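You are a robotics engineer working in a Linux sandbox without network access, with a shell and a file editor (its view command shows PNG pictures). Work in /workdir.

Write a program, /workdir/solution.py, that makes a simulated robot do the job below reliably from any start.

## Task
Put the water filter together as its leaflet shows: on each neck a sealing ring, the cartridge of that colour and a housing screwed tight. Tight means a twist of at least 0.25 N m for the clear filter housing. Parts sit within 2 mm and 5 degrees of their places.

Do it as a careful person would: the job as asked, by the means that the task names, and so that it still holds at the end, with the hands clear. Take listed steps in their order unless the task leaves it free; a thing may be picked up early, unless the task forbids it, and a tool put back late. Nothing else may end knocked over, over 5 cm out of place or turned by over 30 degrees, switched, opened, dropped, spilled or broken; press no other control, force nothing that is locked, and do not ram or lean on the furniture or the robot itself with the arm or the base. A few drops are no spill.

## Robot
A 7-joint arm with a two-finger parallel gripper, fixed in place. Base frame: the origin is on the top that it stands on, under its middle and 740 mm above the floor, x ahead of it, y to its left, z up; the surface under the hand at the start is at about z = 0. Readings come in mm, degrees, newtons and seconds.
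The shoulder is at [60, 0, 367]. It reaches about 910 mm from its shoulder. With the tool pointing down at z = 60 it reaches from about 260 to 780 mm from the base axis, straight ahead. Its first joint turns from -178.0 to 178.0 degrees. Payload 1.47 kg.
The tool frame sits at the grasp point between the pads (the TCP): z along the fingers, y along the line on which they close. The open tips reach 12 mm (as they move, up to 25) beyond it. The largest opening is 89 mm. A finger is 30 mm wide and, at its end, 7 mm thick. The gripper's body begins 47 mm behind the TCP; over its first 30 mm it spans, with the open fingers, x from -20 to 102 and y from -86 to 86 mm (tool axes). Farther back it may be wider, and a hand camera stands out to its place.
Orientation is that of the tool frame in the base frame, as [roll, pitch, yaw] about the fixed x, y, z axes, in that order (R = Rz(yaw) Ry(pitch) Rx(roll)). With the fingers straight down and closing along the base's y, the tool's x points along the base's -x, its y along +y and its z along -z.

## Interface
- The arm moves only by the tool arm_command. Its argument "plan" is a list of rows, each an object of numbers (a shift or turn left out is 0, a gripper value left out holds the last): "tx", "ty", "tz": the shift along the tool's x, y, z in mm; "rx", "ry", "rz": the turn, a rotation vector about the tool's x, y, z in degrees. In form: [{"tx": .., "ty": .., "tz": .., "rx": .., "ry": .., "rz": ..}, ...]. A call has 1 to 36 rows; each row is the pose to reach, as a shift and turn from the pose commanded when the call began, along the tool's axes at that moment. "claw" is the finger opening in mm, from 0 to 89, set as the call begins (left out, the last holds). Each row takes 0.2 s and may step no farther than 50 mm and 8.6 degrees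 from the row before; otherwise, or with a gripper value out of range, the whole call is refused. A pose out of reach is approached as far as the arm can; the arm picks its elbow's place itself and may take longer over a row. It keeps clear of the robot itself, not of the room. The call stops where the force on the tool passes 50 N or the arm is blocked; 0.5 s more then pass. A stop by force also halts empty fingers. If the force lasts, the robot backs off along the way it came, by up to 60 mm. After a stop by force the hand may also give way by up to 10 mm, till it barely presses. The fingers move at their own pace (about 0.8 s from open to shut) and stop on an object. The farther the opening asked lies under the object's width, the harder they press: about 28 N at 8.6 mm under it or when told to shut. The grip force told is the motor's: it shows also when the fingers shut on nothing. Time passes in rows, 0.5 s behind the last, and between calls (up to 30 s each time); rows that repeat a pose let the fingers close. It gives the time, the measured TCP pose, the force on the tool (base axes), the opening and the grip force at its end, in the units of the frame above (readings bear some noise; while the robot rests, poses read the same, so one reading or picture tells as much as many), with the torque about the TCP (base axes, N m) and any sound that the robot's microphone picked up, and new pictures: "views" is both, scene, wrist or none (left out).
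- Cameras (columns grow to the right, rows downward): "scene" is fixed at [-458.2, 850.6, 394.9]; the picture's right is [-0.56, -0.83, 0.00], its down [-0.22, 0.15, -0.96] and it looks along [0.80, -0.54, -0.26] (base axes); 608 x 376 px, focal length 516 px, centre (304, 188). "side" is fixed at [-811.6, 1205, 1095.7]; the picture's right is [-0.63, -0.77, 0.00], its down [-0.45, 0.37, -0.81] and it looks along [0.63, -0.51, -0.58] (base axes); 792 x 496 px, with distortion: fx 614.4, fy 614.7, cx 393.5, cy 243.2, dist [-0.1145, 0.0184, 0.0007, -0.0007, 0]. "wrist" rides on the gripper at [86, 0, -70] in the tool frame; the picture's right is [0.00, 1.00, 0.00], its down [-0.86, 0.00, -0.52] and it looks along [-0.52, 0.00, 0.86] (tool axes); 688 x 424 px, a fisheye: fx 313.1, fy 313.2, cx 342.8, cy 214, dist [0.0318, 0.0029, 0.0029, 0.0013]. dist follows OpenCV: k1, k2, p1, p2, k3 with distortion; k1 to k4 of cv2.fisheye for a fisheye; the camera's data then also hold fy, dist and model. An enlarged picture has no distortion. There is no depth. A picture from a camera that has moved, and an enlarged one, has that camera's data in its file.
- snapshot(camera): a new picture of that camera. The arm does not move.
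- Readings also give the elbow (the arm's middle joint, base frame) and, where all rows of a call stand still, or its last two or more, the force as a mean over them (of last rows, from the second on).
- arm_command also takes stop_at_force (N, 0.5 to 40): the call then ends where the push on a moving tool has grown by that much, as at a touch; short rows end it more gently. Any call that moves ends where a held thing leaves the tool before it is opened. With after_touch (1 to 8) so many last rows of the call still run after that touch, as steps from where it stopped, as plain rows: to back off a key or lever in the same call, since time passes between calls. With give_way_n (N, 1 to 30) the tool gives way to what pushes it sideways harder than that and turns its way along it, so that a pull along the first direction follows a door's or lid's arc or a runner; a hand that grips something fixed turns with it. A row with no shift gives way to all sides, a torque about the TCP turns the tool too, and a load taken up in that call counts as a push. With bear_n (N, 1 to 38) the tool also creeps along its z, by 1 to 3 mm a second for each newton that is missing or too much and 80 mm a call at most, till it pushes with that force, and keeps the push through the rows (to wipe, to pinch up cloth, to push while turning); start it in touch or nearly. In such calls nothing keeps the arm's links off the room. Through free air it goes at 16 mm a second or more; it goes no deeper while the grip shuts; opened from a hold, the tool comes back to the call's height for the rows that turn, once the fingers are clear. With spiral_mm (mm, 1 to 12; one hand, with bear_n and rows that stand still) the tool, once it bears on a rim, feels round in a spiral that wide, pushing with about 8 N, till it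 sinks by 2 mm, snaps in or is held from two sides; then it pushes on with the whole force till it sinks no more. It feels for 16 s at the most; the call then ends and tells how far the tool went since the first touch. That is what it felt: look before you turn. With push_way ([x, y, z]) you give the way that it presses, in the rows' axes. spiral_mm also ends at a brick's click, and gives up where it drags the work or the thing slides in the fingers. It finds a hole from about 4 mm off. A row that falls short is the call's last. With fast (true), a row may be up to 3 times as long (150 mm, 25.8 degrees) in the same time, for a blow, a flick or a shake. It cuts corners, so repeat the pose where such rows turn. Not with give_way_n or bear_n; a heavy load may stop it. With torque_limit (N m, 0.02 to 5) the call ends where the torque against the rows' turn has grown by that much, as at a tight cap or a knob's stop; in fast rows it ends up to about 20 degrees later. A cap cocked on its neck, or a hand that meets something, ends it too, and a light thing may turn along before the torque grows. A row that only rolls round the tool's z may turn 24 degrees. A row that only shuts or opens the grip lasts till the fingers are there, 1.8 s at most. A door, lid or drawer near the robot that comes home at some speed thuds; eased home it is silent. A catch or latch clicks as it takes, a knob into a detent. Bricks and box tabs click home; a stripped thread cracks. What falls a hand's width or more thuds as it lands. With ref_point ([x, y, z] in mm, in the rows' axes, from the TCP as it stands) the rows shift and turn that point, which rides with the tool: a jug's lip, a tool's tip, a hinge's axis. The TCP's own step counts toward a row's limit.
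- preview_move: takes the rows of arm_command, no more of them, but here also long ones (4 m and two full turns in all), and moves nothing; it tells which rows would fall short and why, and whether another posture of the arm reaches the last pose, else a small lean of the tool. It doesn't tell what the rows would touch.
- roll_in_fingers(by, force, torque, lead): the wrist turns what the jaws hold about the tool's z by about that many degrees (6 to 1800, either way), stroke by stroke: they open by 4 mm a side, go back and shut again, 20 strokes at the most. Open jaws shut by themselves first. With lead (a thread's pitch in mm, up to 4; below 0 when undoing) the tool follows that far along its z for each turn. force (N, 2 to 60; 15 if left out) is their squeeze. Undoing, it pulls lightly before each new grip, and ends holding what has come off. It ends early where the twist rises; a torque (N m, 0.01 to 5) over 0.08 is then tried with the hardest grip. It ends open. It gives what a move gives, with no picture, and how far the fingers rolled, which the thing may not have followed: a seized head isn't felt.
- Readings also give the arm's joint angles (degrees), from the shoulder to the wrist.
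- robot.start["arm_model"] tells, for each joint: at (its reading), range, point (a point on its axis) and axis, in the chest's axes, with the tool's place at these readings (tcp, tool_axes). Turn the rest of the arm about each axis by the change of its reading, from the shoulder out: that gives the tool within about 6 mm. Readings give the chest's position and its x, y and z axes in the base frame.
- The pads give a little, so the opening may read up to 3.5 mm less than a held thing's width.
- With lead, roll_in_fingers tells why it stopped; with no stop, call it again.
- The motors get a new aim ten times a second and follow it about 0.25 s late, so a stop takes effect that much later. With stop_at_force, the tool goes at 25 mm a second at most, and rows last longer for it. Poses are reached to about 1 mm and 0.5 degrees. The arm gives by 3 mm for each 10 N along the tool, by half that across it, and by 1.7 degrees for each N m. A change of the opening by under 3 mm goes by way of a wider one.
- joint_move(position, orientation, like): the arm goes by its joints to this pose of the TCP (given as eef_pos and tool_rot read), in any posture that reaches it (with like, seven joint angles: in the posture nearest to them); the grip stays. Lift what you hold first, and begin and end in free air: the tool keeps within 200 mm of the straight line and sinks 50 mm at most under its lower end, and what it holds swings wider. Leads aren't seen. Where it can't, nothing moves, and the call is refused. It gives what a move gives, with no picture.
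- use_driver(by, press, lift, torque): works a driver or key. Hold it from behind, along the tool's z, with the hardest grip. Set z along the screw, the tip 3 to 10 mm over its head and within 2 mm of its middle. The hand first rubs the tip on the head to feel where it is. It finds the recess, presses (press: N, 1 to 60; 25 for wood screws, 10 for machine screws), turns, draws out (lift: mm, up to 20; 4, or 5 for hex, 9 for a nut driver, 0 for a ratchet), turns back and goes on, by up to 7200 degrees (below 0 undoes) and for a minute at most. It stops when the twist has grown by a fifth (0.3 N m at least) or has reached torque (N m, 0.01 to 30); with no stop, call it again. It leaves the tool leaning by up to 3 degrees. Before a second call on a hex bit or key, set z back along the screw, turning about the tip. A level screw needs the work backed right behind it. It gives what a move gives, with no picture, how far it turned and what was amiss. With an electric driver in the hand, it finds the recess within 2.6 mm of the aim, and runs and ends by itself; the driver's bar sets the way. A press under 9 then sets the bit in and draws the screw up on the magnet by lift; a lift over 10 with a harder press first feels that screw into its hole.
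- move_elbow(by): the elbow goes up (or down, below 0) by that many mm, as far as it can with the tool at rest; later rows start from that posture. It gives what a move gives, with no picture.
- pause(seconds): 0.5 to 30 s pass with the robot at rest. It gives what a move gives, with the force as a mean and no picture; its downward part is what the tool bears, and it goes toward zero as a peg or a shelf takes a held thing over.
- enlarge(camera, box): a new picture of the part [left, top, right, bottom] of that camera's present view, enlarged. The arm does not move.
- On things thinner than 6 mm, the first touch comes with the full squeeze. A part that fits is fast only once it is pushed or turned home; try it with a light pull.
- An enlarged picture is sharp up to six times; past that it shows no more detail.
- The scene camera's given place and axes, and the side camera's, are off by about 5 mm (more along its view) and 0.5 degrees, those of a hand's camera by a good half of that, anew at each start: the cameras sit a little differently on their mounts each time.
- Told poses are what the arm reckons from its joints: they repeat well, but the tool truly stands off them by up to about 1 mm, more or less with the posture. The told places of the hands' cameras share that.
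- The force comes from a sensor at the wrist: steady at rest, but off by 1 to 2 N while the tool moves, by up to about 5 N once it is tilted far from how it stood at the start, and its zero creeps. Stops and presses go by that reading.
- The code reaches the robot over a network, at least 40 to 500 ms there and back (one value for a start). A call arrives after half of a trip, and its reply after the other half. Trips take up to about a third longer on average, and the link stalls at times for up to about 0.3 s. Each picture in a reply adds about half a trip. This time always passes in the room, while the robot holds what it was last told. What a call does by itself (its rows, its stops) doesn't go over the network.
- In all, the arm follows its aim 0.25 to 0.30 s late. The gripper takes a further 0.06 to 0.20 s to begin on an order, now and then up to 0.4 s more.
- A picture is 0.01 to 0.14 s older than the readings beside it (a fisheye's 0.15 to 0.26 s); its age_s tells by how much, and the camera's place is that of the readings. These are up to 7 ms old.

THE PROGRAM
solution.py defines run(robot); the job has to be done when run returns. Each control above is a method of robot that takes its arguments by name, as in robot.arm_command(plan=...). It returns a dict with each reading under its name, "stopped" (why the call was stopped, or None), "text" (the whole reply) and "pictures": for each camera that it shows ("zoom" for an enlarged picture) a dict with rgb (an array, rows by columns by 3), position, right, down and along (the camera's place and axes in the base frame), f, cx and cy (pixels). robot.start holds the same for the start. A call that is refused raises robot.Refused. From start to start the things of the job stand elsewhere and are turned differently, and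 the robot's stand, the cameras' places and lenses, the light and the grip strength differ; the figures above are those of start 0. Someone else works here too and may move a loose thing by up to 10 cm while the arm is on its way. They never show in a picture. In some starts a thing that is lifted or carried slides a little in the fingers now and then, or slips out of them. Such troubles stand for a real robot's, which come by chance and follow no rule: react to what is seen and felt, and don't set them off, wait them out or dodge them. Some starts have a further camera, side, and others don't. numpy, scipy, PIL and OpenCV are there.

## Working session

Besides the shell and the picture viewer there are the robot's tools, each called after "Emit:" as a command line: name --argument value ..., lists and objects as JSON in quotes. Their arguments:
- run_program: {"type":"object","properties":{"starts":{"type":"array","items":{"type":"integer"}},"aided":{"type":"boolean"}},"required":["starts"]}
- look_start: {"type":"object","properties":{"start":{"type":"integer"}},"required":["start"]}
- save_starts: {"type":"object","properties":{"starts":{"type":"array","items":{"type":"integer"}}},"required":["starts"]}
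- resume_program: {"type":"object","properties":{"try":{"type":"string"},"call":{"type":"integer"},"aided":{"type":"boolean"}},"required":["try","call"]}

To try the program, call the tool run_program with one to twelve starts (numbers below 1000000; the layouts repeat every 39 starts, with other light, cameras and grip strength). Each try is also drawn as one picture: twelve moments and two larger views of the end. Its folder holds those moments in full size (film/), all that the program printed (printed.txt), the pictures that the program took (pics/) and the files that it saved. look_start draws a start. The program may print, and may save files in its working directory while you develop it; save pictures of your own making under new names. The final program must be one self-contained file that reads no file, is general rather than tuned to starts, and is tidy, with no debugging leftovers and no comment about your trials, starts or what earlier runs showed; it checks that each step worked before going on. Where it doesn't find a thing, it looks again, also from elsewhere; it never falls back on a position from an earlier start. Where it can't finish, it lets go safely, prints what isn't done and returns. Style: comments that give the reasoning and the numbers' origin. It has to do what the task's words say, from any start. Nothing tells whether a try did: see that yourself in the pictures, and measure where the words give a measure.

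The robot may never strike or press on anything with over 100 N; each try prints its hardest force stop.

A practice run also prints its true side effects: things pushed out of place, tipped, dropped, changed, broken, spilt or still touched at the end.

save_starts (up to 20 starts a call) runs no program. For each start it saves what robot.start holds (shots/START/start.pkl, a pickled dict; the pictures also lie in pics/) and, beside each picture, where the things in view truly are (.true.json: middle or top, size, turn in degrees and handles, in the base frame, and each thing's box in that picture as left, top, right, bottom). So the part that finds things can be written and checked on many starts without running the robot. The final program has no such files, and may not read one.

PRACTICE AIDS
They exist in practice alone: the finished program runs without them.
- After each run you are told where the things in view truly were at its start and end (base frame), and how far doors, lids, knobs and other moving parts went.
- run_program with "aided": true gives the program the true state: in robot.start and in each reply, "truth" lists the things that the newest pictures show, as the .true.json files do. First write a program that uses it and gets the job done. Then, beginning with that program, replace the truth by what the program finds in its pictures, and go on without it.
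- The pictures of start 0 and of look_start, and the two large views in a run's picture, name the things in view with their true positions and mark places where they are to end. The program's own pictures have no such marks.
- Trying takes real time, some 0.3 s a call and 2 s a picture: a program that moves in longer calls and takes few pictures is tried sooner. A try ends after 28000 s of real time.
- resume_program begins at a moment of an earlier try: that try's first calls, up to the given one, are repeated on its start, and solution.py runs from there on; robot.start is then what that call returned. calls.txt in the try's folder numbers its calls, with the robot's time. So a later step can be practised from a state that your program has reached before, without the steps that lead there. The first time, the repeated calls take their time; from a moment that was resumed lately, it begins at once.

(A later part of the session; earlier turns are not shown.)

View /workdir/m_end.png

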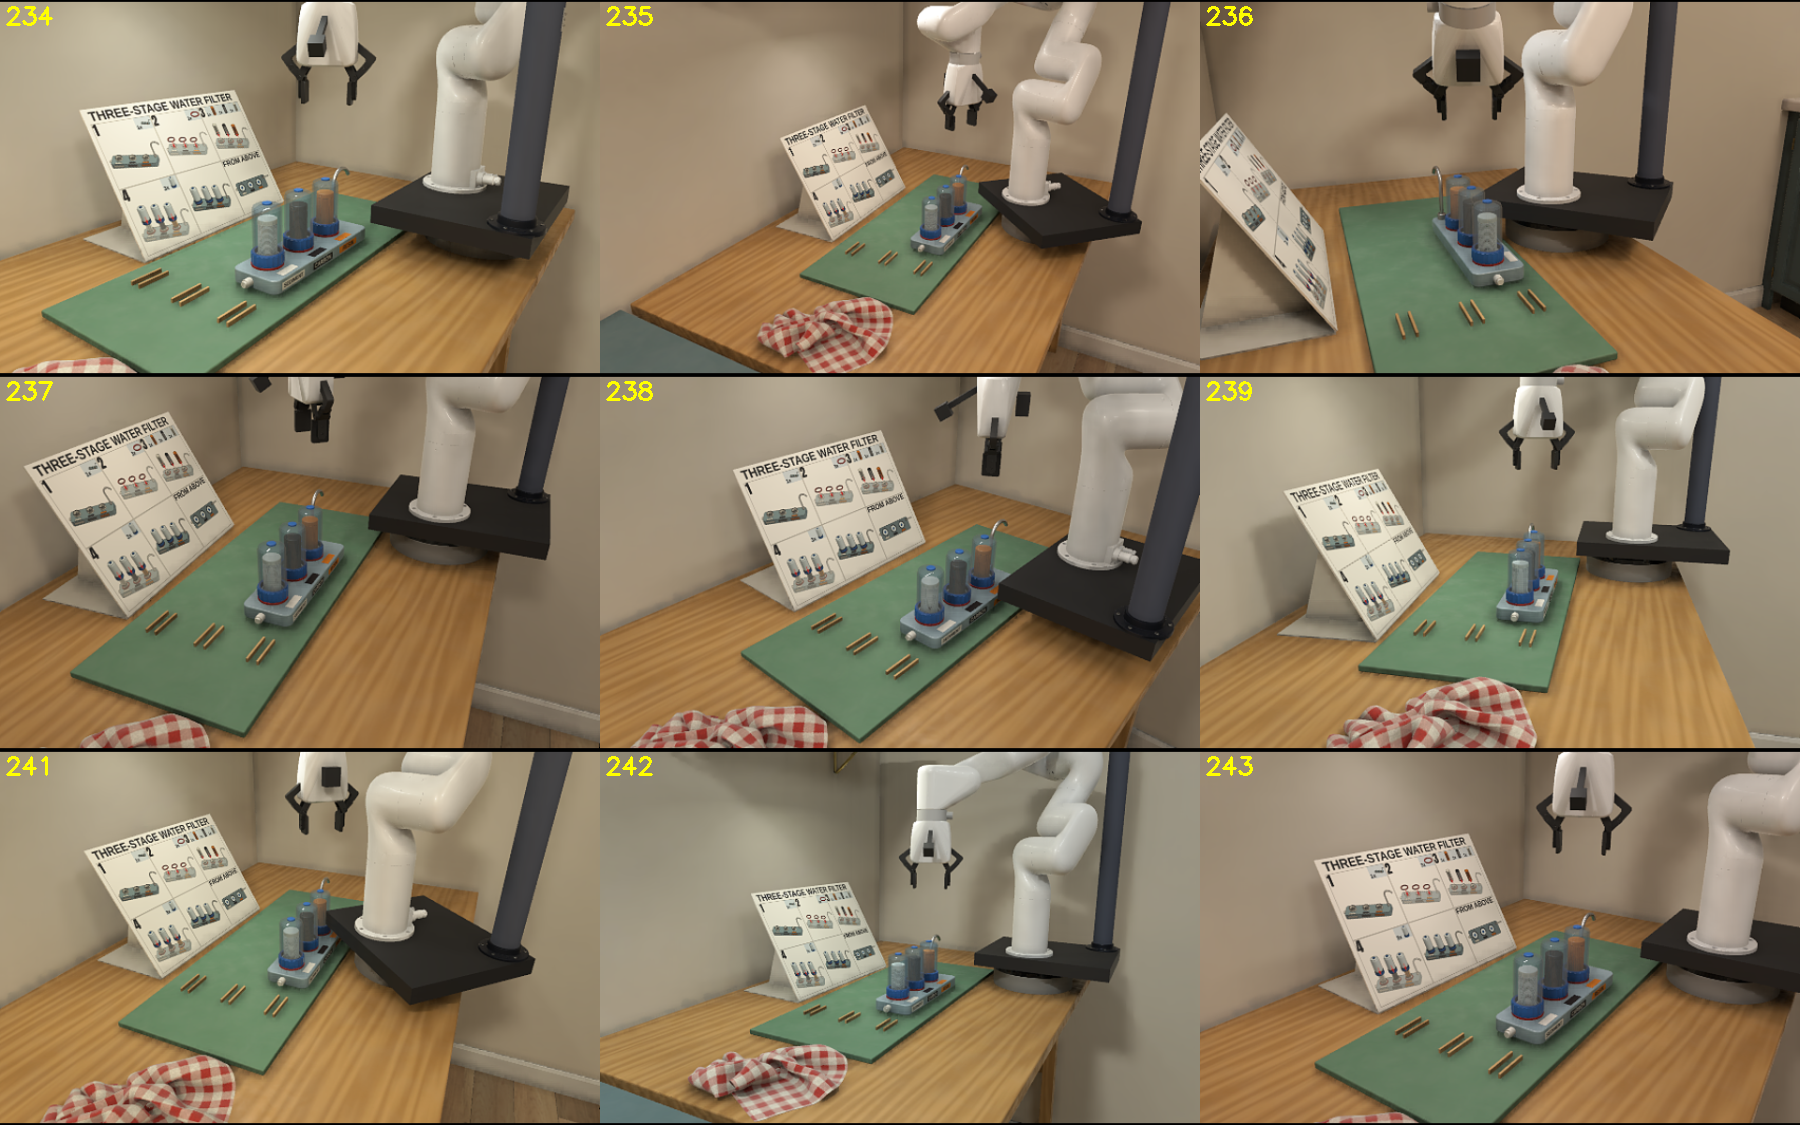

